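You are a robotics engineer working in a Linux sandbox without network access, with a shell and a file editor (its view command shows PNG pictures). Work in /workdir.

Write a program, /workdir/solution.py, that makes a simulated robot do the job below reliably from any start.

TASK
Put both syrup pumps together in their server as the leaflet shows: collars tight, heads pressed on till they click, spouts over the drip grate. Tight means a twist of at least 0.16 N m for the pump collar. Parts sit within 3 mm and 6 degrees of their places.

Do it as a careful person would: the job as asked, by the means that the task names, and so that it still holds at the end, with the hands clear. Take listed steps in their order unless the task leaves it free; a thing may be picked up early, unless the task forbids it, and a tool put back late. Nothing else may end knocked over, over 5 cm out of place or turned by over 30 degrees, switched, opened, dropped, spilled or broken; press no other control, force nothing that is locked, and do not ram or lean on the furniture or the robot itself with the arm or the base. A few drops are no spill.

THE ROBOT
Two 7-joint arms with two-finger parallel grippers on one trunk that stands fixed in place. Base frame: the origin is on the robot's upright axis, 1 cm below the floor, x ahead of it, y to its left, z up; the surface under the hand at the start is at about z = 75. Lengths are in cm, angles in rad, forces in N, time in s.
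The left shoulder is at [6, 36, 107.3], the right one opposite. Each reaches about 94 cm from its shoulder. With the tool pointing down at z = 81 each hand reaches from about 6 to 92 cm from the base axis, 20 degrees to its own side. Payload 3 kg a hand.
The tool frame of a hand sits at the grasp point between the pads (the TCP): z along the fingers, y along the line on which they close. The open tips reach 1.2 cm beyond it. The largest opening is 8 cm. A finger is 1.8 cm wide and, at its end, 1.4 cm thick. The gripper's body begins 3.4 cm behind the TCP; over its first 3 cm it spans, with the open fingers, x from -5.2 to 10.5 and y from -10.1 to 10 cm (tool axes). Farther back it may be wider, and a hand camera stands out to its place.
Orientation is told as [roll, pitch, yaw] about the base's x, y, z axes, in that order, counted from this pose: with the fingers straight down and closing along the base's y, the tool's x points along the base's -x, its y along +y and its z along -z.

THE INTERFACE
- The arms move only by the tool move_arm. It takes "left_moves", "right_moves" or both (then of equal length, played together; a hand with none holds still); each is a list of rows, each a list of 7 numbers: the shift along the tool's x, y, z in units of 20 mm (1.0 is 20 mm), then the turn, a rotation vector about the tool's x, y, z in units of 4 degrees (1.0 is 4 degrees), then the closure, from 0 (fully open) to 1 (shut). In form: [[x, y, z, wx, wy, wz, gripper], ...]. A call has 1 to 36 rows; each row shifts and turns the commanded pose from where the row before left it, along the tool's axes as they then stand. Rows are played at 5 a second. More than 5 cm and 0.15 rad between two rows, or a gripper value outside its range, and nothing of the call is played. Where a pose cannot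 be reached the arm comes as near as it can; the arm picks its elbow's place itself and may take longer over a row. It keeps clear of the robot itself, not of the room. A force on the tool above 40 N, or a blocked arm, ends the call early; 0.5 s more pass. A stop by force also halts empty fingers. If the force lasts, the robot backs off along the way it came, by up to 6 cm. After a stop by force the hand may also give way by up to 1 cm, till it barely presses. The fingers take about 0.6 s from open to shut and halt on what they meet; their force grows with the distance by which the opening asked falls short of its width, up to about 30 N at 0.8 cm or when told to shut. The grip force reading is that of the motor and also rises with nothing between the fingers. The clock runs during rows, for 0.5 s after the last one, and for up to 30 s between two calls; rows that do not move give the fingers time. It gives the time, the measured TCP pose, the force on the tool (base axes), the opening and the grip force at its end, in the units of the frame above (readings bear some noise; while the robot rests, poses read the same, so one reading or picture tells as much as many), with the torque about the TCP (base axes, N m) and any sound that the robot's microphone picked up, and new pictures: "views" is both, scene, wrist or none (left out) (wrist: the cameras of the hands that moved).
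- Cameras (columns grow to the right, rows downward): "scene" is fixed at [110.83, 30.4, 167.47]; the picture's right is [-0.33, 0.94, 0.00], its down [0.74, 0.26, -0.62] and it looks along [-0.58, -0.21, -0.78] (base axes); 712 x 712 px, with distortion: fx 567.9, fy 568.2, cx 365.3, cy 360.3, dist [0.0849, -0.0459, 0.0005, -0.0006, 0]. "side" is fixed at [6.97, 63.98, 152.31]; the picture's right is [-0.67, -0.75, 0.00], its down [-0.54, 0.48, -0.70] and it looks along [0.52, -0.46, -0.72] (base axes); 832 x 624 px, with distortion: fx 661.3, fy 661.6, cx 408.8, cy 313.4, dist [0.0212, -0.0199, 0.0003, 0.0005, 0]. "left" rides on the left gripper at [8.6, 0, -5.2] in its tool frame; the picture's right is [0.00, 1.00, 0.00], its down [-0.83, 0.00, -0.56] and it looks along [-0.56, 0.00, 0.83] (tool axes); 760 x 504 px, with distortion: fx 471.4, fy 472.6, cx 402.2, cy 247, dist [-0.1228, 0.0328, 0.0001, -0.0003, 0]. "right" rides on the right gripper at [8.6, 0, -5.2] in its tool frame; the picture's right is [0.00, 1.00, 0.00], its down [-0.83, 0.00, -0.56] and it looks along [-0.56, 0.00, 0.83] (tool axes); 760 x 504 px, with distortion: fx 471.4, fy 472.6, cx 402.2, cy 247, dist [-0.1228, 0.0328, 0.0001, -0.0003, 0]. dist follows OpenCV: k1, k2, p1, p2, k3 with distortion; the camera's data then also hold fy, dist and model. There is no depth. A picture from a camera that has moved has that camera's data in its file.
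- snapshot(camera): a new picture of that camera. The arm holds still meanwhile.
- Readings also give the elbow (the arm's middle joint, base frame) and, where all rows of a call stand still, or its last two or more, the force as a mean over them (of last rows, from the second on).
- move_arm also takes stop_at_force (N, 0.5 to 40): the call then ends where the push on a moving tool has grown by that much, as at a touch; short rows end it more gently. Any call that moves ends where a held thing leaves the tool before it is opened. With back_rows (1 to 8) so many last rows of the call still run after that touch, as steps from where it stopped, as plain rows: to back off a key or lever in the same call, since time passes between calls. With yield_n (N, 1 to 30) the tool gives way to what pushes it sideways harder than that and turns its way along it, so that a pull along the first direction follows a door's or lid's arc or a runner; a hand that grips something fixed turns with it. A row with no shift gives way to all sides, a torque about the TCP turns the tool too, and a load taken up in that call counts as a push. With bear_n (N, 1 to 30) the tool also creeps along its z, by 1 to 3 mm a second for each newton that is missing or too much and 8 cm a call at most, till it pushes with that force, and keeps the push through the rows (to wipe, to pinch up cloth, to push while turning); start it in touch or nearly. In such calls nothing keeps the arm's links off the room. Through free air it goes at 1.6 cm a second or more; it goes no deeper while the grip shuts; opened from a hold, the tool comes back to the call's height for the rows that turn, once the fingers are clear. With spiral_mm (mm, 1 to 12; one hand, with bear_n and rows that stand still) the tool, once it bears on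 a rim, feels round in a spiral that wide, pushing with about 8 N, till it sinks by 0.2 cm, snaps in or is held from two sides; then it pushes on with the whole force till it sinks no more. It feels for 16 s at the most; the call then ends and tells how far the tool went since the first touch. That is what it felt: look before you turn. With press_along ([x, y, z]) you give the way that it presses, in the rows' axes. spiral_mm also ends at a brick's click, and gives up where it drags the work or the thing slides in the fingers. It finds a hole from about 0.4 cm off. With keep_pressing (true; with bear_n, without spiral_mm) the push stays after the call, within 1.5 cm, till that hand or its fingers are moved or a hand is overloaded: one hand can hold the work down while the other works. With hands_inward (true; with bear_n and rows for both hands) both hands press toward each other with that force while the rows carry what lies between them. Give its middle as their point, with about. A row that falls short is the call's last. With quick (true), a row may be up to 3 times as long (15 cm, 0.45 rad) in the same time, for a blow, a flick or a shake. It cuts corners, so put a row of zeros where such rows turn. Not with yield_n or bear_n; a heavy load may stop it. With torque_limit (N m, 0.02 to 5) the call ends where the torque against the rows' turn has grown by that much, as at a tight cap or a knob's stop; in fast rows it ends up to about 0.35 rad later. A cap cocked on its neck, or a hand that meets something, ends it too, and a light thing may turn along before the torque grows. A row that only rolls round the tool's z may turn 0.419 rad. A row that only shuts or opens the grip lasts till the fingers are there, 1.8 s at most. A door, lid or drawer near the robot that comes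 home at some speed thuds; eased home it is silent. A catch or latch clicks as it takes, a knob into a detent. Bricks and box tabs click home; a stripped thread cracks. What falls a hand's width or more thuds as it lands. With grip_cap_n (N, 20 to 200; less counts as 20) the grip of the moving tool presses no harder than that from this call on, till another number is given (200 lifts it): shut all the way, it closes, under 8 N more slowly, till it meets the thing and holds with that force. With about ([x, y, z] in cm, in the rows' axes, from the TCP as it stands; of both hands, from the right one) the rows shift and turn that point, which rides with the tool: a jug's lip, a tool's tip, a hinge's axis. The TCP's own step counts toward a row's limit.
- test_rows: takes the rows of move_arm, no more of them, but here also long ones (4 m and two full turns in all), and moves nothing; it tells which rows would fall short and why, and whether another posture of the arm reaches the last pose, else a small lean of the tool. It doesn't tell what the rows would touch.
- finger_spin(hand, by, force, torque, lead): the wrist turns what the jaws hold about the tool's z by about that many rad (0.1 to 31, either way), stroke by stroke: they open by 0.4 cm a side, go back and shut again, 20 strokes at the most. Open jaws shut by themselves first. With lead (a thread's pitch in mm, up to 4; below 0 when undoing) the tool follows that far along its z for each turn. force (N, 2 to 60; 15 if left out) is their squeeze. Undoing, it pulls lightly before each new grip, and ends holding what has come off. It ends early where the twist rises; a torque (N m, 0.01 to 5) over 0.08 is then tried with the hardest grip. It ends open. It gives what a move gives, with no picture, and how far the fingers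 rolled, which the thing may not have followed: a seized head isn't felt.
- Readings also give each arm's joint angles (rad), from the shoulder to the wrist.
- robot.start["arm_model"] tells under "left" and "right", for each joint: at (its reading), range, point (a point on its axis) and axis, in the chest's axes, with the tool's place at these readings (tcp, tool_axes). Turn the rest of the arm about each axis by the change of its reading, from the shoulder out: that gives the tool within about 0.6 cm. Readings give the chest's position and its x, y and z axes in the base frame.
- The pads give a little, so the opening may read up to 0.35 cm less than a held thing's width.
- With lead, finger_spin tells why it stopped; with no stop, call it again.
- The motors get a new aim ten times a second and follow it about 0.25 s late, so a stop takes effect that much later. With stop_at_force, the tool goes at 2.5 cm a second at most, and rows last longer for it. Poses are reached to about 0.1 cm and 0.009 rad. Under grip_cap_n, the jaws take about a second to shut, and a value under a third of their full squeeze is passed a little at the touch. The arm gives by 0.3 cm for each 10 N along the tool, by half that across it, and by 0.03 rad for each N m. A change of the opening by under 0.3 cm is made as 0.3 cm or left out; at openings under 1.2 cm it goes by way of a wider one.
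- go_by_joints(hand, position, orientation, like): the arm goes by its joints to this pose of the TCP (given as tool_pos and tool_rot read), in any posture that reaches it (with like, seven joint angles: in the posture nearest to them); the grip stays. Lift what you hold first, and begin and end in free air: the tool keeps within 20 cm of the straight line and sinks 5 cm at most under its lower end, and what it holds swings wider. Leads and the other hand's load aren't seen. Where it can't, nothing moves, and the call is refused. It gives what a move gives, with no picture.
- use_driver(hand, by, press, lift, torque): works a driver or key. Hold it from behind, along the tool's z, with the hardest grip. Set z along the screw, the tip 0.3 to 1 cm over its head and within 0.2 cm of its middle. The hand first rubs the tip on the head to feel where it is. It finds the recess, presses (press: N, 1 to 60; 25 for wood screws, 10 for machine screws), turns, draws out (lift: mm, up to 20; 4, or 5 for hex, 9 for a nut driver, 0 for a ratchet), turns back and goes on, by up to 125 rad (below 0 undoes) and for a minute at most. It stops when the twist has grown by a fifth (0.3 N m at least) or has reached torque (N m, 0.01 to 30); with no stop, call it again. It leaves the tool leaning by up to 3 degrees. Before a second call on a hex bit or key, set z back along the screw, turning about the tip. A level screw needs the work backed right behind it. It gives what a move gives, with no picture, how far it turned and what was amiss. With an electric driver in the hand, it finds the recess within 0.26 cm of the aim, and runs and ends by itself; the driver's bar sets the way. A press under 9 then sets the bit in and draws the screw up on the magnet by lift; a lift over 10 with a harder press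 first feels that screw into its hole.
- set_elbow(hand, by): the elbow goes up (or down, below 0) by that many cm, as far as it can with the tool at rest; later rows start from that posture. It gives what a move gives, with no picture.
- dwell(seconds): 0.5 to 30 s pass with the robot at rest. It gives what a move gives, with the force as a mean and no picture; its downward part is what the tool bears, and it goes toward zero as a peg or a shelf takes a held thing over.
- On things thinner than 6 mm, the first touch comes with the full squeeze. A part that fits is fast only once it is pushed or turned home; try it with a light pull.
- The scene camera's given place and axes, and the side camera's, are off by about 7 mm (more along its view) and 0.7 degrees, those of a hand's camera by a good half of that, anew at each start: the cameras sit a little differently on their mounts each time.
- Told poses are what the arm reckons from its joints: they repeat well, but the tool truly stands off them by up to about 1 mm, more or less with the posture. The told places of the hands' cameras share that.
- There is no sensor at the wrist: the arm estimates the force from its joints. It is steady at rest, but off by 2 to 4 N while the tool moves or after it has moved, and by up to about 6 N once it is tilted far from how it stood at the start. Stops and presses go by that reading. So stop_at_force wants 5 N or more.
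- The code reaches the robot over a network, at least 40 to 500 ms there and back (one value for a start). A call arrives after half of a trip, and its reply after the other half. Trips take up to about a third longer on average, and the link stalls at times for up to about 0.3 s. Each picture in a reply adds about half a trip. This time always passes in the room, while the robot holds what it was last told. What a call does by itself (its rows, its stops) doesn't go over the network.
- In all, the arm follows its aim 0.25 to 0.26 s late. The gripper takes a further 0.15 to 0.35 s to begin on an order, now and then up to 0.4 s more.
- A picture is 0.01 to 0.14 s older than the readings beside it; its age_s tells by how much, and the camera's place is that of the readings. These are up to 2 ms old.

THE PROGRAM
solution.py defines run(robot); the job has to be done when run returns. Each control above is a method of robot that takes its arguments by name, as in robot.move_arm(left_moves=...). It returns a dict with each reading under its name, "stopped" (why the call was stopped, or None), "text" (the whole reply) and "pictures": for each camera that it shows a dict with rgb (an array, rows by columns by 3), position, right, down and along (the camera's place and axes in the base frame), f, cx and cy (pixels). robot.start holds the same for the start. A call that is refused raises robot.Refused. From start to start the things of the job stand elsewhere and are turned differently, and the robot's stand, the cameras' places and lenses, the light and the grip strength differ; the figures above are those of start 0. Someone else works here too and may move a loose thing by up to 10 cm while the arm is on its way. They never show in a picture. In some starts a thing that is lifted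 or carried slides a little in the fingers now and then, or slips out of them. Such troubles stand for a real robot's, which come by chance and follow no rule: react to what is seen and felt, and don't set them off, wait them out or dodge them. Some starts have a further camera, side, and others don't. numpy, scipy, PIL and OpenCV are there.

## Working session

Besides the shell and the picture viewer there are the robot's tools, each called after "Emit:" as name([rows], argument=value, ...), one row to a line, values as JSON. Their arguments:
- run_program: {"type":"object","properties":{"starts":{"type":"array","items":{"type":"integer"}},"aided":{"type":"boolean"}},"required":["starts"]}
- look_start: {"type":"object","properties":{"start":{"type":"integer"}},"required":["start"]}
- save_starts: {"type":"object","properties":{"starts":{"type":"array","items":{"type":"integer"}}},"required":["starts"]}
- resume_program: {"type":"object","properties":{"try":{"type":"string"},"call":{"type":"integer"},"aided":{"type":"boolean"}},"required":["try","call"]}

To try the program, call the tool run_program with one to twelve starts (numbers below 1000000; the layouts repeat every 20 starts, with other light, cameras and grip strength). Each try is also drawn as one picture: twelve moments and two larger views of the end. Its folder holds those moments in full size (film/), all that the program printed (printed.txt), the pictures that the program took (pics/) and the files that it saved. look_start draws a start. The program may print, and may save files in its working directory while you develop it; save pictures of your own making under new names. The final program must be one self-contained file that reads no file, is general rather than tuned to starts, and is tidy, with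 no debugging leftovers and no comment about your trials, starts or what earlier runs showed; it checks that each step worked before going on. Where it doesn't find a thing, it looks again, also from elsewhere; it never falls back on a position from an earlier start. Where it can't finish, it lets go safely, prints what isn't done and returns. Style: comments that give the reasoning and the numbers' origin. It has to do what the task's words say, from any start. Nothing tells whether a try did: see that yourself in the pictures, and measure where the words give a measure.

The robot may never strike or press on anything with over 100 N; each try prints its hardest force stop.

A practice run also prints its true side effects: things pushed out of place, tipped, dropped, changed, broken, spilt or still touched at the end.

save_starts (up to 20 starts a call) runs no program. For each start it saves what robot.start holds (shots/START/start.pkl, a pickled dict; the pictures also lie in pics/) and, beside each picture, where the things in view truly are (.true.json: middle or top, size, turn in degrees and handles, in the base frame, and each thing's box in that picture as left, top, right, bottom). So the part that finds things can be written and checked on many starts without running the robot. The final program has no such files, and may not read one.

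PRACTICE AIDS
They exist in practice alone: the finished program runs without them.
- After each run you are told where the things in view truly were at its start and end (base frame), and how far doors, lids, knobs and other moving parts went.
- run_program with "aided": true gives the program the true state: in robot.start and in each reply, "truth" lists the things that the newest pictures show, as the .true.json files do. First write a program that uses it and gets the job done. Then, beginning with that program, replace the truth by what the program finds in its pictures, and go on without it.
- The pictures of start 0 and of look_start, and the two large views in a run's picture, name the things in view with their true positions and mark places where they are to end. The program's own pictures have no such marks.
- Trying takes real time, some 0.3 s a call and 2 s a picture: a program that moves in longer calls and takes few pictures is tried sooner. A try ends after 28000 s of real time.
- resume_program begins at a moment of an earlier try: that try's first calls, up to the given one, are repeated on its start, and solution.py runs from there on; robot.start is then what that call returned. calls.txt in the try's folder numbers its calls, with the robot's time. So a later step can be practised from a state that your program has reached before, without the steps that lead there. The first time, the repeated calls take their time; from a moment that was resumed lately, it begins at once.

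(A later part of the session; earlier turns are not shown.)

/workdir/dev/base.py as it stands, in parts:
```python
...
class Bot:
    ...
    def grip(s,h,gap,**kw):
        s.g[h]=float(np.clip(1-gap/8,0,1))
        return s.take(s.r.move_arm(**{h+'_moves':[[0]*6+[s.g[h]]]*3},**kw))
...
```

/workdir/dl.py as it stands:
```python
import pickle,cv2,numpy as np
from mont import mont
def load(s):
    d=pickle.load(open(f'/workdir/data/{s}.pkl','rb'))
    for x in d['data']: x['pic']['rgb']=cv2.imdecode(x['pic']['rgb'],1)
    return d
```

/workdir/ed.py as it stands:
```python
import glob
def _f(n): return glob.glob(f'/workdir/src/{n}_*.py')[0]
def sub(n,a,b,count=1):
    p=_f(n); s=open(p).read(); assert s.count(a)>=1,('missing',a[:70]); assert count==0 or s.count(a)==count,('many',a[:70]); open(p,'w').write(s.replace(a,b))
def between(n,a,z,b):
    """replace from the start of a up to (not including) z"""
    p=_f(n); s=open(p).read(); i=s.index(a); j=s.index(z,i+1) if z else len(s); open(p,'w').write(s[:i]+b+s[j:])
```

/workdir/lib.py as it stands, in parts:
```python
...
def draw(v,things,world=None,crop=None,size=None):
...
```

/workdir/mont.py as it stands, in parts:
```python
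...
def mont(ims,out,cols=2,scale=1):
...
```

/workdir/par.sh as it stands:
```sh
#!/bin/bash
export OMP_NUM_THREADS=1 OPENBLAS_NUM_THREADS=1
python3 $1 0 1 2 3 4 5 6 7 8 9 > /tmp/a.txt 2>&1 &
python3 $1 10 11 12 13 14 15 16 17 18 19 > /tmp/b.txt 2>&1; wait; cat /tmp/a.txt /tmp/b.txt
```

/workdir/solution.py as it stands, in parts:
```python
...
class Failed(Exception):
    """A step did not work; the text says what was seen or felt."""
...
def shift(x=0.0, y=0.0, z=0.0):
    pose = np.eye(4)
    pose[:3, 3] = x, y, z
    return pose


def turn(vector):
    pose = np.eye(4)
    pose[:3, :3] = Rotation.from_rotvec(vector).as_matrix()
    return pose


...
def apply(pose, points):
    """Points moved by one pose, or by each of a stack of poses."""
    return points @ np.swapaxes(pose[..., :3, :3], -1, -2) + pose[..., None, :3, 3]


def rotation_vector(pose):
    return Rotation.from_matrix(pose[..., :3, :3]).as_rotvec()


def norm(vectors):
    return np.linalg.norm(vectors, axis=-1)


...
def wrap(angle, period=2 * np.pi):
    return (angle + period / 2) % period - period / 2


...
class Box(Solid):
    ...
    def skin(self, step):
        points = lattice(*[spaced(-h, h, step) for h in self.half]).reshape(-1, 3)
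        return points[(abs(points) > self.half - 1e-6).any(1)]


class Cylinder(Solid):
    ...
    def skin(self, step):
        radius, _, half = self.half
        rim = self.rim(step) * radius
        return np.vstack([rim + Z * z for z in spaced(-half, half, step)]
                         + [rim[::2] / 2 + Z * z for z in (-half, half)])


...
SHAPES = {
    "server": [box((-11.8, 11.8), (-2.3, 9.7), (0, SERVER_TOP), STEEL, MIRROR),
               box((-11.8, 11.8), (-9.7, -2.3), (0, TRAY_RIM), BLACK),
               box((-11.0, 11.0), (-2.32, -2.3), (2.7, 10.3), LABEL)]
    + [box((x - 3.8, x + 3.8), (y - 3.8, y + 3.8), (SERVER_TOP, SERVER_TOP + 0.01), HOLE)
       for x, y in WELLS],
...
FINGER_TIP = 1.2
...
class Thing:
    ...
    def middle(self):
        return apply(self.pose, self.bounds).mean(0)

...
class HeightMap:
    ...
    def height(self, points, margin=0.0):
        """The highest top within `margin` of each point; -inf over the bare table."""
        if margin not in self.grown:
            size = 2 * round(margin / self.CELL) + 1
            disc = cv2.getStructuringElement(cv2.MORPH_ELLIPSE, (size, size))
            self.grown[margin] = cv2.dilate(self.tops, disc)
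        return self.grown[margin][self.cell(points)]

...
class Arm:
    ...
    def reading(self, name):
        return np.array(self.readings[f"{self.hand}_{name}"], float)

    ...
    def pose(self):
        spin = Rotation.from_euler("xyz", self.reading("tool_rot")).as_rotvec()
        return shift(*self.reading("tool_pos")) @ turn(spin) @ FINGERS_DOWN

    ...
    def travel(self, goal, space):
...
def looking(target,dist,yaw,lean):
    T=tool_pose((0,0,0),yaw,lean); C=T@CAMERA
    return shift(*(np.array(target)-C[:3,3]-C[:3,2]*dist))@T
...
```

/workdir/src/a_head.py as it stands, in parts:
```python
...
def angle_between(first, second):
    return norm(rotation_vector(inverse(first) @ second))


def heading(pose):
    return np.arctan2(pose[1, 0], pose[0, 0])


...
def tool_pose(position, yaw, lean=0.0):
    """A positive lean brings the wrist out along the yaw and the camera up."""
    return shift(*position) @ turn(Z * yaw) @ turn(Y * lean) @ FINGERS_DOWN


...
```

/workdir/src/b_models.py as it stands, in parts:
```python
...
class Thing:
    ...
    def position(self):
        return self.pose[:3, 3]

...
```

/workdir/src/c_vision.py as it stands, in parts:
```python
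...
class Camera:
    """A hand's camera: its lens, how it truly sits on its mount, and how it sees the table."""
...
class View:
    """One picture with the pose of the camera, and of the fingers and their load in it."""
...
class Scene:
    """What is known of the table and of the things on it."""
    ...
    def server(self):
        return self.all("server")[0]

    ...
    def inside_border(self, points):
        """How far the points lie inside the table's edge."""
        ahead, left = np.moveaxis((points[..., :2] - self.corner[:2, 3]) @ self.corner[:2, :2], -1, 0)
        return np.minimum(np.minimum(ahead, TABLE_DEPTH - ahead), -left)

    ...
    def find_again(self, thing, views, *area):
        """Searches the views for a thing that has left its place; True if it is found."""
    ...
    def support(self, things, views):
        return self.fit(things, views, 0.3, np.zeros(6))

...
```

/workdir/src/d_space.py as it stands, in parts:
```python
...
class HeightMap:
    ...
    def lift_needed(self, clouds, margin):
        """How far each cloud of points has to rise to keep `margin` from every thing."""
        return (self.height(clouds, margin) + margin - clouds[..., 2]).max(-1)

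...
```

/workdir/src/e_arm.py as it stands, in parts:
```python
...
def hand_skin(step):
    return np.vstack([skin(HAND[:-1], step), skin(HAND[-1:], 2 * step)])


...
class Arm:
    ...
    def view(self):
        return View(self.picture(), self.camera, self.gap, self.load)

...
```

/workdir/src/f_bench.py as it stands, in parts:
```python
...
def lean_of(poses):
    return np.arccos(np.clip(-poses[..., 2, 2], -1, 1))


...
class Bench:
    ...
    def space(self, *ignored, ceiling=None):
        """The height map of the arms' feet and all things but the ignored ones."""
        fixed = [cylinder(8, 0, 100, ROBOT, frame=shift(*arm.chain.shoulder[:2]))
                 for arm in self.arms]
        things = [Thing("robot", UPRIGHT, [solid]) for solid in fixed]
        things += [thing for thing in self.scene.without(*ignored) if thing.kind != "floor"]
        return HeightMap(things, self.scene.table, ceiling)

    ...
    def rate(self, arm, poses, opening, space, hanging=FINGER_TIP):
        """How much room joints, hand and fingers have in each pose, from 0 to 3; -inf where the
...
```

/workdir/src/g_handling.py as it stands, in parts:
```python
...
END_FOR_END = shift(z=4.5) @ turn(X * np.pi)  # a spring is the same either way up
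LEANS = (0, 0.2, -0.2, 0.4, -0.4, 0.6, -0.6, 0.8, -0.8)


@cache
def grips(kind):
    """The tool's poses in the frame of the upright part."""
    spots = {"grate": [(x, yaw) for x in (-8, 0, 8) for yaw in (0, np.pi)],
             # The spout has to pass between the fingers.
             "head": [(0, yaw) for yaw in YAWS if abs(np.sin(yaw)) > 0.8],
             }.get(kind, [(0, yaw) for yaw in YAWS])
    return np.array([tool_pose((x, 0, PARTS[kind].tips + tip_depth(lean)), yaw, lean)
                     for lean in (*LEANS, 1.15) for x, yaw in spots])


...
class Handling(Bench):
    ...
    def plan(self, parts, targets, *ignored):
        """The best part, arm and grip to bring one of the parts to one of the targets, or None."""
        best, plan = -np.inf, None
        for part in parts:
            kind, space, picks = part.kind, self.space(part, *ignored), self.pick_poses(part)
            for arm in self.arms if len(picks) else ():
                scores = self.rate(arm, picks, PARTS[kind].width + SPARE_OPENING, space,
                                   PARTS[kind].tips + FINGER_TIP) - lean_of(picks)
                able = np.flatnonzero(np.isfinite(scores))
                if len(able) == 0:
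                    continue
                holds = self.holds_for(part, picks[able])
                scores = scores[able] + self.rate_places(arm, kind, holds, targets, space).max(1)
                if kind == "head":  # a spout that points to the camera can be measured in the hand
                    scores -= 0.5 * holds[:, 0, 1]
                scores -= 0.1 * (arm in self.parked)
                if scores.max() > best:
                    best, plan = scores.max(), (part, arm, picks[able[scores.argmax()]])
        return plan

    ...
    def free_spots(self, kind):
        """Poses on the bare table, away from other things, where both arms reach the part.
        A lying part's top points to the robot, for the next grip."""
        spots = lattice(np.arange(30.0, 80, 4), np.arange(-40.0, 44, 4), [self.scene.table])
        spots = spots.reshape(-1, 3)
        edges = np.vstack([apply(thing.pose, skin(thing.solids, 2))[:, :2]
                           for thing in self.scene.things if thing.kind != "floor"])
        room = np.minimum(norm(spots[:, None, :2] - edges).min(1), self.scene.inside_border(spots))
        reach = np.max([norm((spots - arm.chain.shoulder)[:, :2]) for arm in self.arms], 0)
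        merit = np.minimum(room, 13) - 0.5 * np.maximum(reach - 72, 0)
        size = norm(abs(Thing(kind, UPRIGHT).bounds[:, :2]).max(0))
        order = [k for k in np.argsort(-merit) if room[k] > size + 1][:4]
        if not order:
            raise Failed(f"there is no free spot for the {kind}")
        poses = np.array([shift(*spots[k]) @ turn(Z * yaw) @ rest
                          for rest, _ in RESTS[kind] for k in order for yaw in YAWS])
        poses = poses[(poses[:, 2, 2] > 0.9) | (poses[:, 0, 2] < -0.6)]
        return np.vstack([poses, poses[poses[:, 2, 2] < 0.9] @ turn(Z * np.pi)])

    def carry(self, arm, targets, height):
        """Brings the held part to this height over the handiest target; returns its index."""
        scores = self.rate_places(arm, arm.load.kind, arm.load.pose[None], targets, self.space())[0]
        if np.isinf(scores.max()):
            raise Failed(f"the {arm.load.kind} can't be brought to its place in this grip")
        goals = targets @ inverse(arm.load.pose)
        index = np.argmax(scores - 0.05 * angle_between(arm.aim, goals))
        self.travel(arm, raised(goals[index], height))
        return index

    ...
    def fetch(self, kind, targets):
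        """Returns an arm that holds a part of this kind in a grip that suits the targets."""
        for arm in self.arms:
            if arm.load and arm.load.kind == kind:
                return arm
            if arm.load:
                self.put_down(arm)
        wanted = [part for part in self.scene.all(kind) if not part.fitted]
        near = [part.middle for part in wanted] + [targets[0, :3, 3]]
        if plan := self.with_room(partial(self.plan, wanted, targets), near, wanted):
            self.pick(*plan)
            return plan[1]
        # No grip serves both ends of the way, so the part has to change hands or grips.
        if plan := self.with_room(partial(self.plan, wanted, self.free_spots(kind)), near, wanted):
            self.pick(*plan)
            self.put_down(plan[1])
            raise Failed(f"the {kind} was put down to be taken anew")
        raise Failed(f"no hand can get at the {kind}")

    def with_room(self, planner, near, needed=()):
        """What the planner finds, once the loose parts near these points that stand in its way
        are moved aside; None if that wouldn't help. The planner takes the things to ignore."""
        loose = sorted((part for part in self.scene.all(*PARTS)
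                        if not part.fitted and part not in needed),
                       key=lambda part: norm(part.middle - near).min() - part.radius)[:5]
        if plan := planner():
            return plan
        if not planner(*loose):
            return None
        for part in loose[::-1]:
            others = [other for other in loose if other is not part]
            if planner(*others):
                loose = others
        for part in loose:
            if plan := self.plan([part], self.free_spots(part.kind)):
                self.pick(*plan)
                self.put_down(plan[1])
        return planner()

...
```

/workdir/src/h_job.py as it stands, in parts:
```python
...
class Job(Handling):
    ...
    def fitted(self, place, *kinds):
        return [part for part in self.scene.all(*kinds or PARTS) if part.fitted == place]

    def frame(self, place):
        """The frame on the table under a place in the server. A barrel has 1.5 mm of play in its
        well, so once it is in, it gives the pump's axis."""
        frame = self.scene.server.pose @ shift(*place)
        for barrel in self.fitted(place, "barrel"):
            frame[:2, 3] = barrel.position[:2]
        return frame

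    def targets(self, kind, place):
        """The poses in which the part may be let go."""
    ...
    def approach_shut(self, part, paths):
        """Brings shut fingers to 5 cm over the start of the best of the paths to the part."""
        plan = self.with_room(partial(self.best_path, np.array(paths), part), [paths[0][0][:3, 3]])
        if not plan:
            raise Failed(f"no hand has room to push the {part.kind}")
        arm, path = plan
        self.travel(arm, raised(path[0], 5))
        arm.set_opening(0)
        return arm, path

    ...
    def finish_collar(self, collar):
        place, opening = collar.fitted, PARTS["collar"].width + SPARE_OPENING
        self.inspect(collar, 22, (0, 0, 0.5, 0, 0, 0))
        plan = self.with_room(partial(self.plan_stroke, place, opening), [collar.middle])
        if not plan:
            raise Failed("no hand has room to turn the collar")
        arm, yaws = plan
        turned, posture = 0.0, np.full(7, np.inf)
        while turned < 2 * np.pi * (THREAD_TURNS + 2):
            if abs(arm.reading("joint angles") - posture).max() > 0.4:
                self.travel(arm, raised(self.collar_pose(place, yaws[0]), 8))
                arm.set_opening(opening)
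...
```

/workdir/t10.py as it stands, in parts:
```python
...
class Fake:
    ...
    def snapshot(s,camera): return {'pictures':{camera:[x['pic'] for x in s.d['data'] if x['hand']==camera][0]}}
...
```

```bash
cd /workdir && python3 - <<'E'
from ed import *
between('g','        merit = np.minimum(room, 13)','    def carry','''        merit, poses = np.minimum(room, 13) - np.maximum(reach - 74, 0), []
        for _ in range(4):
            spot = spots[merit.argmax()]
            merit[norm(spots - spot) < 7] = -np.inf
            poses += [shift(*spot) @ turn(Z * yaw) @ shift(*-Thing(kind, rest).middle[:2]) @ rest
                      for rest, _ in RESTS[kind] for yaw in YAWS]
        poses = np.array(poses)
        bodies = apply(poses, skin(SHAPES[kind], 0.9))
        poses = poses[np.isinf(self.space().height(bodies, 1.4)).all(1)
                      & (self.scene.inside_border(bodies).min(1) > 2)]
        laid = poses[poses[:, 0, 2] < -0.6]
        return np.vstack([poses[poses[:, 2, 2] > 0.9], laid, laid @ turn(Z * np.pi)])

''')
sub('g','''        near = [part.middle for part in wanted] + [targets[0, :3, 3]]
''','')
sub('g',', near, wanted):',', wanted):',2)
between('g','    def with_room','        if plan := planner():','''    def with_room(self, planner, needed=()):
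        """What the planner finds once the loose parts in its way are moved aside, or None if
        that wouldn't help. The planner is called with the things that it may ignore."""
        loose = [part for part in self.scene.all(*PARTS) if not part.fitted and part not in needed]
''')
sub('g','for part in loose[::-1]:','for part in sorted(loose, key=lambda part: not part.lies):')
sub('g','for arm in self.arms if len(picks) else ():','for arm in self.arms if len(picks) and len(targets) else ():')
sub('h',', [paths[0][0][:3, 3]])',')')
sub('h',', [collar.middle])',')')
E
./par.sh t10.py | grep -v -e stroke -e Both | uniq | cut -c1-200 | grep -v -E '^(0|1|3|4|7|8|9|12|14|16|18|19) '
cat > dev/debug.py <<'E'


# ---- debugging wrappers (never part of the final file)
import pickle,time,traceback
np.set_printoptions(precision=2,suppress=True,linewidth=200)
DBG=dict(truth=[],n=0,calls=0,job=None)
def _kind(t): return {'syrup server':'server','drip grate':'grate','valve ball':'ball','drying board':'board','wrapped waffle':'waffle','applesauce cup':'cup'}.get(t['name'],t['name'].replace('pump ',''))
def _true(th):
    c=[t for t in DBG['truth'] if _kind(t)==th.kind]
    if not c: return None,None
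    m=th.middle if th.kind!='ball' else th.position+Z*.8
    t=min(c,key=lambda t:norm(m-t['centre'])); return m-t['centre'],t
def _e(th,axes=np.eye(3)):
    e,t=_true(th)
    if t is None: return '-'
    per=RESTS[th.kind][0][1]; a=np.degrees(wrap(heading(th.pose)-np.radians(t['yaw']),per)) if per else 0
    return f"{e@axes} a{a:.1f} t{t['tilt']}/{np.degrees(np.arccos(min(1,th.pose[2,2]))):.0f}"
def log(*a): open('log.txt','a').write(f"[{DBG['calls']} p{DBG['n']-1}] "+' '.join(map(str,a))+'\n')
_print=print
def print(*a):
    log('!',*a)
    if not str(a[0]).startswith('   '): _print(f"[{DBG['calls']} p{DBG['n']-1}]",*a)
def wrap_(cls,name):
    def deco(f):
        old=getattr(cls,name); setattr(cls,name,lambda self,*a,**k:f(old,self,*a,**k))
    return deco
@wrap_(Arm,'picture')
def _(old,self):
    r=self.robot.snapshot(camera=self.hand); DBG['truth']=r.get('truth') or []; p=r['pictures'][self.hand]; j=DBG['job']; DBG['calls']+=1
    if j:
        q=dict(p); q['rgb']=cv2.imencode('.png',p['rgb'])[1]; sc=j.scene
        pickle.dump(dict(pic=q,truth=DBG['truth'],hand=self.hand,tool=self.pose,gap=self.gap,load=self.load and (self.load.kind,self.load.pose),cam=(self.camera.mount,self.camera.error,self.camera.table_colour),table=sc.table,corner=sc.corner,things=[(t.kind,t.pose,None,t.fitted) for t in sc.things],extra=getattr(sc,'extra',None)),open(f"p{DBG['n']:03d}.pkl",'wb'))
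    DBG['n']+=1
    return p
@wrap_(Arm,'command')
def _(old,self,control,aim,**k):
    DBG['calls']+=1; h0=self.heard; t='EXC'
    try:
        t=old(self,control,aim,**k); return t
    finally:
        o={a:b for a,b in k.items() if a in('stop_at_force','bear_n','torque_limit','grip_cap_n')}
        if t or o or self.heard!=h0: log('  .',self.hand[0],'J' if 'like' in k else '',*[f'{a[:4]}{b}' for a,b in o.items()],'z',round(self.pose[2,3]-DBG['job'].scene.table,2),'off',(self.pose-aim)[:3,3],'F',self.reading('force'),'gap',self.gap,self.heard[len(h0):],(t or '')[:150] if 'was asked' not in (t or '') and 'amount asked' not in (t or '') else 'STOP',self.reading('joint angles') if t and 'short' in t else '')
@wrap_(Handling,'pick')
def _(old,self,part,arm,pose):
    log('pick',part.kind,arm.hand,part.position,'lean',lean_of(pose).round(1),'lies'*part.lies); old(self,part,arm,pose); log('picked',part.kind,_e(part,arm.pose[:3,:3]),arm.reading('grip_force'))
@wrap_(Handling,'measure_load')
def _(old,self,arm,view):
    A=view.tool[:3,:3]; e0=_e(view.in_hand[-1],A); u=old(self,arm,view); log('load',arm.load.kind,u and round(u,2),e0,'->',_e(view.in_hand[-1],A)); return u
@wrap_(Job,'measure_server')
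def _(old,self,views,place):
    old(self,views,place); A=views[-1].tool[:3,:3]; log('server',_e(self.scene.server,A),*[_e(b,A) for b in self.fitted(place,'barrel')],round(self.scene.support([self.scene.server],views),2))
@wrap_(Job,'inspect')
def _(old,self,part,*a):
    r=old(self,part,*a); e,t=_true(part); log('inspect',part.kind,r[:3,3],rotation_vector(r),_e(part,self.scene.server.pose[:3,:3]),t and np.array(t['foot_top_z'])-self.scene.table); return r
@wrap_(Job,'press')
def _(old,self,part,*a):
    r=old(self,part,*a); log('press',part.kind,round(r,2)); return r
@wrap_(Job,'nudge')
def _(old,self,part,*a): log('nudge',*[np.array(x) for x in a]); old(self,part,*a)
@wrap_(Handling,'put_down')
def _(old,self,arm): log('put_down',arm.load.kind); old(self,arm)
@wrap_(Job,'complete')
def _(old,self,kind,place):
    sc=self.scene; log('=====',kind,place,self.arms[0].readings['clock'])
    pickle.dump(dict(table=sc.table,corner=sc.corner,things=[(t.kind,t.pose,None,t.fitted) for t in sc.things],cams=[(a.camera.error,a.camera.table_colour,a.opening,a in self.parked) for a in self.arms],step=(kind,place)),open(f"state{DBG['calls']}.pkl",'wb'))
    if DBG.get('skip') and DBG['skip']!=(kind,place): return
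    DBG['skip']=None
    if kind==UNTIL: raise Failed('until')
    old(self,kind,place)
@wrap_(Bench,'find_everything')
def _(old,self):
    DBG['job']=self
    if RESUME:
        r=pickle.loads(RESUME); sc=self.scene; sc.table,sc.corner,sc.doubt=r['table'],r['corner'],.04; sc.things=[Thing(*t) for t in r['things']]; DBG['skip']=r['step']
        for a,(e,c,o,p) in zip(self.arms,r['cams']):
            a.camera.error,a.camera.table_colour,a.opening=e,c,o
            if p: self.parked.add(a)
    else: old(self)
    log('table',self.scene.table)
E
cat > build.py <<'E'
import glob,sys
# build.py final | build.py [until=kind] [resume=statefile] [extra=file]
s=''.join(open(f).read() for f in sorted(glob.glob('/workdir/src/*.py')))
if 'final' not in sys.argv:
    o=dict(a.split('=') for a in sys.argv[1:])
    s+=f"\nUNTIL={o.get('until')!r}\nRESUME={open(o['resume'],'rb').read() if 'resume' in o else None!r}\n"+open('/workdir/dev/debug.py').read()+(open(o['extra']).read() if 'extra' in o else '')
open('/workdir/solution.py','w').write(s); compile(s,'s','exec')
E
cat > dev/x1.py <<'E'
def _bore(self,part):
    arm=[a for a in self.arms if a not in self.parked][0]; top=self.frame(part.fitted)[:3,3]+Z*NECK_TOP
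    P=np.array([looking(top,19,y,l) for l in(.3,.6) for y in YAWS]); sc=self.rate(arm,P,4,self.space())-.3*angle_between(arm.aim,P)
    self.travel(arm,P[sc.argmax()]); arm.view(); log('bore',part.kind)
Job.finish_ball=Job.finish_spring=_bore
@wrap_(Job,'finish_barrel')
def _(old,self,p): old(self,p); _bore(self,p)
E
python3 build.py extra=dev/x1.py; df -h /workdir | tail -1; head -5 runs/013_start19/calls.txt | cut -c1-150; grep -m2 snap runs/013_start19/calls.txt | cut -c1-100
```

```text
grate: the grate was put down to be taken anew
2 graR0.2 graL0.2 barL0.0 barL0.0 balL0.0 balR0.0 sprL0.0 sprL0.8 pluR0.0 pluR0.0 colL0.0 [l17] colR0.0 [r13] heaR0.4 heaL0.4 330 calls 24 s
plunger: the plunger was put down to be taken anew
Stopped: the plunger could not be fitted. Not done: plunger, collar, collar, head, head.
5 graR0.4 barL0.0 barL0.0 balL0.0 balL0.0 sprR0.0 sprR0.2 pluR0.2 pluR0.0 heaR0.0 pluR0.0 heaR0.0 pluR0.0 heaR0.0 pluR0.0 heaR0.0 pluR0.0 heaR0.0 pluR0.0 heaR0.0 pluR0.0 351 calls 62 s
6 pluL0.0 graL0.4 barL0.0 barL0.0 balL0.0 balR0.2 sprR0.0 sprL0.0 pluL0.0 pluL0.2 colL0.0 [l15] colL0.6 [l17] heaR0.0 heaL0.2 332 calls 30 s
10 graR0.2 barL0.0 barL0.0 barL0.0 balL0.0 balR0.0 sprL0.0 sprR0.2 pluR0.0 pluL0.0 colR0.0 [l17] colL0.2 [l18] heaR0.0 heaL0.4 333 calls 35 s
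11 graL0.4 barL0.0 barL0.2 balL0.0 balL0.2 sprL0.0 pluL0.0 sprL0.4 pluL0.0 pluL0.2 colL0.0 [l7] colL0.8 [l6] heaL0.2 heaL0.4 303 calls 28 s
13 graR0.2 barL0.0 barL0.0 balL0.0 balL0.2 sprL0.0 sprL0.0 pluL0.0 pluR0.0 colR0.0 [l14] colL0.0 [l17] heaR0.4 heaL0.6 306 calls 22 s
15 graR0.4 barL0.0 barL0.0 balL0.0 balR0.4 sprR0.4 pluL0.0 sprR0.4 pluR0.0 pluL0.0 colL0.0 [l14] colR0.2 [l17] heaR0.0 heaL0.2 335 calls 29 s
plunger: the plunger was put down to be taken anew
17 graL0.4 barL0.0 barL0.0 balL0.0 balL0.0 sprL0.0 sprR0.4 pluR0.0 pluL0.4 pluR0.9 colR0.0 [l15] colR0.0 [l14] heaR0.0 heaL0.2 326 calls 25 s
/dev/vda        252G  3.3G   78G   5% /
1 2.0 s go_by_joints
2 4.6 s go_by_joints
3 6.2 s move_arm
4 8.3 s go_by_joints
5 10.5 s go_by_joints
9 14.8 s snapshot
12 17.8 s snapshot
```

Emit:
run_program(starts=[0], aided=true)

```text
start 0: the program crashed; ended at 51 s after 34 calls; force stops 0; side effects: none; picture: runs/014_start0/film.png
truly, at the start (base frame, cm): syrup server middle [59.6, 9.2, 80.5], turned -168.0 degrees; drip grate middle [38.2, 4.5, 75.8], turned -94.0 degrees; pump barrel middle [67.1, 34.1, 80.7], turned -98.0 degrees; valve ball middle [63.7, -32.4, 75.7], turned 148.0 degrees; pump spring middle [40.9, -26.5, 77.2], turned 114.0 degrees; pump plunger middle [69.9, -5.6, 79.3], turned -154.0 degrees; pump barrel middle [60.7, 49.0, 80.7], turned -14.0 degrees; valve ball middle [74.5, -28.7, 75.7], turned -138.0 degrees; pump spring middle [37.4, -17.0, 77.2], turned 60.0 degrees; pump plunger middle [60.4, -19.9, 80.1], turned -174.0 degrees; pump collar middle [51.8, 27.7, 76.0], turned -71.0 degrees; pump head middle [41.1, 29.0, 76.3], turned 32.0 degrees; pump collar middle [48.9, 41.5, 76.0], turned -90.0 degrees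; pump head middle [45.3, 49.5, 76.3], turned -105.0 degrees; drying board middle [55.2, -13.5, 75.9], turned -84.0 degrees; syrup pump leaflet middle [88.7, -10.6, 88.2], turned -93.0 degrees
truly, at the end (base frame, cm): syrup server middle [59.6, 9.2, 80.5], turned -168.0 degrees; drip grate middle [38.2, 4.5, 75.8], turned -94.0 degrees; pump barrel middle [67.1, 34.1, 80.7], turned -98.0 degrees; valve ball middle [63.7, -32.4, 75.7], turned 148.0 degrees; pump spring middle [40.9, -26.5, 77.2], turned 114.0 degrees; pump plunger middle [69.9, -5.6, 79.3], turned -154.0 degrees; pump barrel middle [60.7, 49.0, 80.7], turned -14.0 degrees; valve ball middle [74.5, -28.7, 75.7], turned -138.0 degrees; pump spring middle [37.4, -17.0, 77.2], turned 60.0 degrees; pump plunger middle [60.4, -19.9, 80.1], turned -174.0 degrees; pump collar middle [51.8, 27.7, 76.0], turned -71.0 degrees; pump head middle [41.1, 29.0, 76.3], turned 32.0 degrees; pump collar middle [48.9, 41.5, 76.0], turned -90.0 degrees; pump head middle [45.3, 49.5, 76.3], turned -105.0 degrees; drying board middle [55.2, -13.5, 75.9], turned -84.0 degrees
truly, parts that move: breakfast box inner wall turns from 90 (shut) to 0 (open) degrees: 0 at the start, 0 to 0 on the way, 0 at the end; breakfast box right front ear turns from 90 (shut) to 0 (open) degrees: -0 at the start, -0 to -0 on the way, -0 at the end; breakfast box right side turns from 90 (shut) to 0 (open) degrees: 0 at the start, 0 to 0 on the way, 0 at the end
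Traceback (most recent call last):
  File "solution.py", line 1782, in run
    job.complete(*steps[0])
    ~~~~~~~~~~~~^^^^^^^^^^^
  File "solution.py", line 1819, in <lambda>
    old=getattr(cls,name); setattr(cls,name,lambda self,*a,**k:f(old,self,*a,**k))
                                                               ~^^^^^^^^^^^^^^^^^
  File "solution.py", line 1863, in _
    old(self,kind,place)
    ~~~^^^^^^^^^^^^^^^^^
  File "solution.py", line 1768, in complete
    self.insert(kind, place)
    ~~~~~~~~~~~^^^^^^^^^^^^^
  File "solution.py", line 1593, in insert
    arm = self.fetch(kind, self.targets(kind, place))
  File "solution.py", line 1485, in fetch
    self.pick(*plan)
    ~~~~~~~~~^^^^^^^
  File "solution.py", line 1819, in <lambda>
    old=getattr(cls,name); setattr(cls,name,lambda self,*a,**k:f(old,self,*a,**k))
                                                               ~^^^^^^^^^^^^^^^^^
  File "solution.py", line 1839, in _
    log('pick',part.kind,arm.hand,part.position,'lean',lean_of(pose).round(1),'lies'*part.lies); old(self,part,arm,pose); log('picked',part.kind,_e(part,arm.pose[:3,:3]),arm.reading('grip_force'))
                                                                              ~~~~~~^~~~~~~~~~
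TypeError: can't multiply sequence by non-int of type 'numpy.bool'
```

```bash
cd /workdir && sed -i "s/'lies'\*part.lies/'lies'*int(part.lies)/" dev/debug.py && python3 - <<'E'
from ed import *
between('g','        poses = np.array(poses)\n        bodies','        return np.vstack([poses[poses[:, 2, 2] > 0.9]','''        poses, space = np.array(poses), self.space()
        bodies = apply(poses, skin(SHAPES[kind], 0.9))
        poses = poses[np.isinf(space.height(bodies, 1.4)).all(1)
                      & (self.scene.inside_border(bodies).min(1) > 2)]
        by_the_top = poses @ tool_pose(Z * (PARTS[kind].tips + FINGER_TIP), np.pi / 2, STEEPEST)
        laid = poses[(poses[:, 0, 2] < -0.3)
                     & (space.lift_needed(apply(by_the_top, hand_skin(1.8)), 0.8) <= 0)]
''')
sub('g','(*LEANS, 1.15)','(*LEANS, STEEPEST)')
sub('g','0.8, -0.8)\n','0.8, -0.8)\n# A grip this far off a part\'s axis takes it lying down with the camera still clear of the table.\nSTEEPEST = 1.15\n')
sub('g',"A lying part's top points to the robot, for the next grip.","A lying part's top points to the robot, with room for the hand to take it there.")
E
python3 t10.py 5 17 | grep -v -e stroke -e Both | cut -c1-200; python3 build.py extra=dev/x1.py; wc -l src/*
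```

```text
plunger: the plunger was put down to be taken anew
5 graR0.4 barL0.0 barL0.0 balL0.0 balL0.0 sprR0.0 sprR0.2 pluR0.2 pluR0.2 pluL0.5 colL0.0 [r15] colL0.2 [r17] heaR0.0 heaR0.2 326 calls 23 s
plunger: the plunger was put down to be taken anew
17 graL0.4 barL0.0 barL0.0 balL0.0 balL0.0 sprL0.0 sprR0.4 pluR0.0 pluL0.4 pluR0.9 colR0.0 [l15] colR0.0 [l14] heaR0.0 heaL0.2 327 calls 23 s
  103 src/a_head.py
  258 src/b_models.py
  476 src/c_vision.py
   50 src/d_space.py
  230 src/e_arm.py
  164 src/f_bench.py
  246 src/g_handling.py
  268 src/h_job.py
 1795 total
```

Emit:
run_program(starts=[0], aided=true)

```text
start 0: the program ran to its end; ended at 412 s after 220 calls; force stops 0; side effects: none; picture: runs/015_start0/film.png
truly, at the start (base frame, cm): syrup server middle [59.6, 9.2, 80.5], turned -168.0 degrees; drip grate middle [38.2, 4.5, 75.8], turned -94.0 degrees; pump barrel middle [67.1, 34.1, 80.7], turned -98.0 degrees; valve ball middle [63.7, -32.4, 75.7], turned 148.0 degrees; pump spring middle [40.9, -26.5, 77.2], turned 114.0 degrees; pump plunger middle [69.9, -5.6, 79.3], turned -154.0 degrees; pump barrel middle [60.7, 49.0, 80.7], turned -14.0 degrees; valve ball middle [74.5, -28.7, 75.7], turned -138.0 degrees; pump spring middle [37.4, -17.0, 77.2], turned 60.0 degrees; pump plunger middle [60.4, -19.9, 80.1], turned -174.0 degrees; pump collar middle [51.8, 27.7, 76.0], turned -71.0 degrees; pump head middle [41.1, 29.0, 76.3], turned 32.0 degrees; pump collar middle [48.9, 41.5, 76.0], turned -90.0 degrees; pump head middle [45.3, 49.5, 76.3], turned -105.0 degrees; drying board middle [55.2, -13.5, 75.9], turned -84.0 degrees; syrup pump leaflet middle [88.7, -10.6, 88.2], turned -93.0 degrees
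truly, at the end (base frame, cm): syrup server middle [59.6, 9.2, 80.5], turned -168.0 degrees; drip grate middle [58.5, 14.7, 77.1], turned 11.0 degrees; pump barrel middle [65.8, 6.8, 82.5], turned -79.0 degrees; valve ball middle [63.7, -32.4, 75.7], turned 148.0 degrees; pump spring middle [40.9, -26.5, 77.2], turned 114.0 degrees; pump plunger middle [69.9, -5.6, 79.3], turned -154.0 degrees; pump barrel middle [42.0, 0.0, 80.7], turned 15.0 degrees; valve ball middle [74.5, -28.7, 75.7], turned -138.0 degrees; pump spring middle [37.4, -17.0, 77.2], turned 60.0 degrees; pump plunger middle [60.4, -19.9, 80.1], turned -174.0 degrees; pump collar middle [51.8, 27.7, 76.0], turned -71.0 degrees; pump head middle [41.1, 29.0, 76.3], turned 32.0 degrees; pump collar middle [48.9, 41.5, 76.0], turned -90.0 degrees; pump head middle [45.3, 49.5, 76.3], turned -105.0 degrees; breakfast box right front ear middle [43.3, -66.7, 75.1], turned to -0.0 degrees (shut 90.0, open 0.0); breakfast box right side middle [43.4, -78.5, 75.1], turned to 0.0 degrees (shut 90.0, open 0.0)
truly, parts that move: breakfast box inner wall turns from 90 (shut) to 0 (open) degrees: 0 at the start, 0 to 0 on the way, 0 at the end; breakfast box right front ear turns from 90 (shut) to 0 (open) degrees: -0 at the start, -0 to -0 on the way, -0 at the end; breakfast box right side turns from 90 (shut) to 0 (open) degrees: 0 at the start, 0 to 0 on the way, 0 at the end
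[73 p25] grate: the grate is not seen where it was
[89 p31] grate: the grate is not seen where it was
[167 p52] barrel: the grate is not seen where it was
[176 p55] barrel: the server is nowhere to be seen
[183 p58] barrel: the server is nowhere to be seen
[190 p61] barrel: the server is nowhere to be seen
[197 p64] barrel: the server is nowhere to be seen
[204 p67] barrel: the server is nowhere to be seen
[211 p70] barrel: the server is nowhere to be seen
[211 p70] Stopped: the barrel could not be fitted. Not done: barrel, ball, ball, spring, spring, plunger, plunger, collar, collar, head, head.
```

```bash
cd /workdir && cut -c1-170 runs/015_start0/log.txt | head -70; cat >> lib.py <<'E'
def rdir(r): return glob.glob(f'/workdir/runs/{r}*')[0] if '_' not in r else '/workdir/runs/'+r.replace('_','_start')
def shot(r,n,*more):
    """scene as known when picture n (the last one given) was taken, and the views"""
    V=[]
    for k in (n,*more):
        x=pickle.load(open(f'{rdir(r)}/p{k:03d}.pkl','rb')); x['pic']['rgb']=cv2.imdecode(x['pic']['rgb'],1)
        c=Camera(x['pic'],x['tool']); c.mount,c.error,c.table_colour=x['cam']; v=View(x['pic'],c,x['gap'],x['load'] and Thing(*x['load'])); v.x=x; V.append(v)
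    sc=Scene(); sc.table,sc.corner,sc.doubt=x['table'],x['corner'],.04; sc.things=[Thing(*t) for t in x['things']]
    return sc,V
def show(r,ns,cols=3,scale=.25,edges=True,out='v/a.png'):
    ims=[]
    for n in ns:
        sc,(v,)=shot(*(n if isinstance(n,tuple) else (r,n))); th=[t for t in sc.things if t.kind not in('floor','leaflet')]+v.in_hand[1:]
        im=draw(v,th if edges else [],sc.things); cv2.putText(im,str(n),(20,90),0,3,(0,255,255),6); ims.append(im)
    mont(ims,out,cols,scale)
E
python3 -c "
from lib import *
show('015',[18,19,24,25,33,52],3,.25)"
```

```text
[34 p15] table 74.84262043821157
[34 p15] ===== grate (0, -5.9) 48.1
[34 p15] pick grate right [38.12  4.64 74.84] lean 0.2 
[42 p17]   . r  stop7 z 1.81 off [-0.02 -0.06  0.05] F [-1.7  0.9  0.7] gap 6.89   
[43 p17]   . r  grip200 z 1.82 off [-0.02 -0.05  0.06] F [-1.4  0.9  0.8] gap 5.57   
[43 p17] picked grate [-0.13 -0.07  0.03] a1.3 t0/0 29.8
[47 p18] server [-0.22 -0.1   0.02] a1.1 t0/0 0.6
[47 p18] load grate 0.66 [-0.07 -0.1  -0.29] a0.0 t6/3 -> [-0.17 -0.02  0.16] a-0.6 t6/5
[49 p19] server [-0.21 -0.1   0.01] a1.2 t0/0 0.59
[49 p19] load grate 0.66 [-0.1   0.04  0.17] a0.3 t4/3 -> [-0.1   0.03  0.19] a0.4 t4/3
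[51 p19]   . r  stop7 z 3.95 off [-0.1  -0.    0.04] F [-0.2  1.5  1.8] gap 5.57   
[57 p21] server [-0.09  0.04  0.05] a-0.2 t0/0 0.62
[57 p21] inspect grate [7.64 0.04 0.76] [0.04 0.   0.04] [ 0.1  -0.11  0.  ] a-0.1 t0/2 [1.66 3.46]
[57 p21] nudge [17.64  0.  ] [-7.74  0.  ]
[62 p22]   . r  stop7 z 3.43 off [0.08 0.08 0.03] F [-0.8  2.   0.3] gap 0.0   
[63 p22]   . r  stop7 z 3.53 off [0.04 0.06 0.13] F [-0.7  2.1 -0.9] gap 0.0  STOP 
[69 p24] server [-0.01  0.09  0.05] a-0.3 t0/0 0.64
[69 p24] inspect grate [7.5  0.41 0.9 ] [ 0.04 -0.01 -0.  ] [5.52 0.03 0.14] a-0.5 t0/2 [1.66 3.46]
[69 p24] nudge [17.5  0. ] [-7.6  0. ]
[73 p25] ! grate: the grate is not seen where it was
[85 p30] server [-0.09 -0.06  0.05] a-0.8 t0/0 0.54
[85 p30] inspect grate [7.06 0.39 0.95] [0.01 0.01 0.01] [5.   0.08 0.2 ] a-0.4 t0/1 [1.66 3.46]
[85 p30] nudge [17.06  0.  ] [-7.16  0.  ]
[89 p31] ! grate: the grate is not seen where it was
[101 p36] server [-0.11 -0.08  0.05] a-0.9 t0/0 0.55
[101 p36] inspect grate [6.86 0.36 0.93] [0.01 0.01 0.01] [4.78 0.07 0.17] a-0.4 t0/1 [1.66 3.46]
[101 p36] nudge [16.86  0.  ] [-6.96  0.  ]
[106 p37]   . r  stop7 z 3.42 off [ 0.02 -0.11  0.02] F [-0.9  1.9  0.5] gap 0.0   
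[107 p37]   . r  stop7 z 3.56 off [ 0.14 -0.04  0.16] F [-3.4  1.8  2.1] gap 0.0   
[108 p37]   . r  stop7 z 3.32 off [-0.09 -0.12 -0.08] F [-3.   1.7 -1.4] gap 0.0  STOP 
[114 p39] server [-0.    0.12  0.05] a-0.3 t0/0 0.63
[114 p39] inspect grate [6.62 0.32 1.07] [-0.13  0.   -0.01] [6.58 0.18 0.6 ] a0.1 t7/8 [0.96 3.56]
[114 p39] nudge [16.62  0.  ] [-6.72  0.  ]
[119 p40]   . r  stop7 z 3.42 off [0.02 0.03 0.02] F [-1.9  1.4  1.3] gap 0.0   
[120 p40]   . r  stop7 z 3.37 off [ 0.18 -0.02 -0.03] F [-2.4  1.8 -0.3] gap 0.0   
[121 p40]   . r  stop7 z 3.45 off [-0.02 -0.    0.05] F [-7.5  0.4  1.4] gap 0.0   
[127 p42] server [ 0.07 -0.08  0.05] a-0.3 t0/0 0.58
[127 p42] inspect grate [ 6.73 -0.05 -0.66] [-0.04  0.01 -0.01] [ 6.69 -0.36 -1.12] a0.2 t7/3 [0.96 3.56]
[127 p42] ===== barrel (-5.6, 3.7) 263.2
[127 p42] pick barrel left [67.08 34.13 74.84] lean 0.0 
[137 p44]   . l  stop7 z 11.25 off [ 0.05  0.07 -0.05] F [-0.6  1.  -0.1] gap 4.7   
[138 p44]   . l  grip200 z 11.26 off [ 0.05  0.07 -0.04] F [-0.4  0.9 -0.1] gap 3.28   
[138 p44] picked barrel [0.01 0.02 0.05] a-0.1 t0/0 30.0
[142 p45] server [0.   0.14 0.05] a-0.3 t0/0 0.82
[142 p45] load barrel 0.81 [-0.04  0.07  0.08] a0.0 t0/0 -> [-0.05  0.1   0.05] a-0.1 t0/0
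[144 p46] server [-0.03  0.17  0.05] a-0.3 t0/0 0.78
[144 p46] load barrel 0.81 [-0.04  0.15  0.06] a-0.0 t0/1 -> [-0.04  0.15  0.06] a-0.0 t0/1
[146 p46]   . l  stop7 z 14.55 off [ 0.05 -0.    0.07] F [-0.4 -0.1  0.4] gap 3.28   
[147 p46]   . l  stop7 z 13.06 off [ 0.06 -0.02  0.08] F [0.4 1.4 2. ] gap 3.28   
[153 p48] server [0.13 0.04 0.05] a-0.2 t0/0 [0.07 0.07 0.1 ] a0.4 t0/0 0.76
[153 p48] inspect barrel [0.   0.   0.03] [-0.   -0.   -1.58] [-0.03 -0.09 -0.07] a0.4 t0/0 [ 1.86 13.46]
[155 p49] bore barrel
[155 p49] ===== barrel (5.6, 3.7) 310.0
[155 p49] pick barrel left [60.67 49.08 74.84] lean 0.0 
[162 p51]   . l  stop7 z 11.38 off [ 0.01 -0.01  0.08] F [1.1 1.4 1.4] gap 4.56   
[163 p51]   . l  grip200 z 11.36 off [ 0.01 -0.01  0.06] F [1.1 1.3 1.2] gap 3.28   
[163 p51] picked barrel [0.03 0.09 0.05] a0.1 t0/0 29.8
[167 p52] ! barrel: the grate is not seen where it was
[176 p55] ! barrel: the server is nowhere to be seen
[183 p58] ! barrel: the server is nowhere to be seen
[190 p61] ! barrel: the server is nowhere to be seen
[197 p64] ! barrel: the server is nowhere to be seen
[204 p67] ! barrel: the server is nowhere to be seen
[211 p70] ! barrel: the server is nowhere to be seen
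[211 p70] ! Stopped: the barrel could not be fitted. Not done: barrel, ball, ball, spring, spring, plunger, plunger, collar, collar, head, head.
[211 p70] put_down barrel
[214 p71] load barrel 0.82 [-0.02  0.14 -0.77] a0.1 t0/0 -> [0.01 0.15 0.06] a0.0 t0/0
[216 p71]   . l  stop7 z 12.23 off [0.04 0.   0.24] F [-0.9  2.   4.3] gap 3.25   
```

View /workdir/v/a.png

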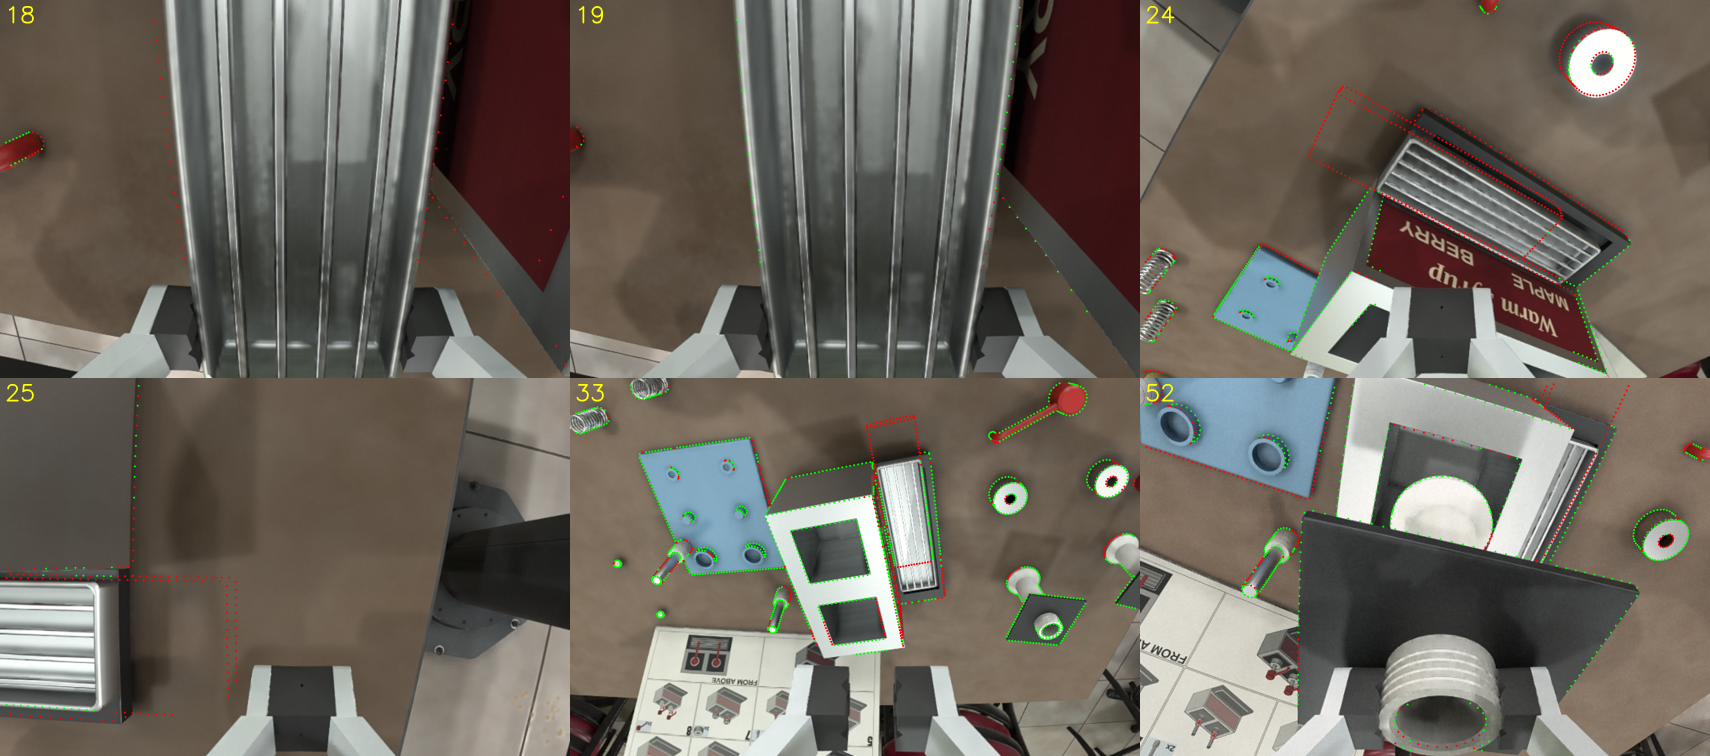

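```bash
cd /workdir && cat > t12.py <<'E'
from lib import *
import lib,time
ic=lib.is_convincing
def f(k,s,u): print(k,round(s,2),round(u,2)); return ic(k,s,u)
lib.is_convincing=f
for ns in ((26,27,28),(53,54,55),(56,57,58)):
    sc,V=shot('015',*ns); t0=time.time(); print(sc.find_again(sc.server,V,sc.server.position[:2],(16,16)),sc.server.position,time.time()-t0)
show('015',[53,54,55],3,.25)
E
python3 t12.py; sed -n '63p;108p' runs/015_start0/calls.txt
```

```text
server 0.51 0.61
True [59.54  9.29 74.84] 0.7679328918457031
server 0.09 0.11
server 0.08 0.11
server 0.08 0.09
server 0.1 0.07
server 0.06 0.07
False [59.57  9.34 74.84] 0.9122366905212402
server 0.1 0.12
server 0.1 0.09
server 0.08 0.12
server 0.08 0.08
server 0.08 0.08
False [59.57  9.34 74.84] 0.8308775424957275
63 133.2 s move_arm
108 223.8 s move_arm
```

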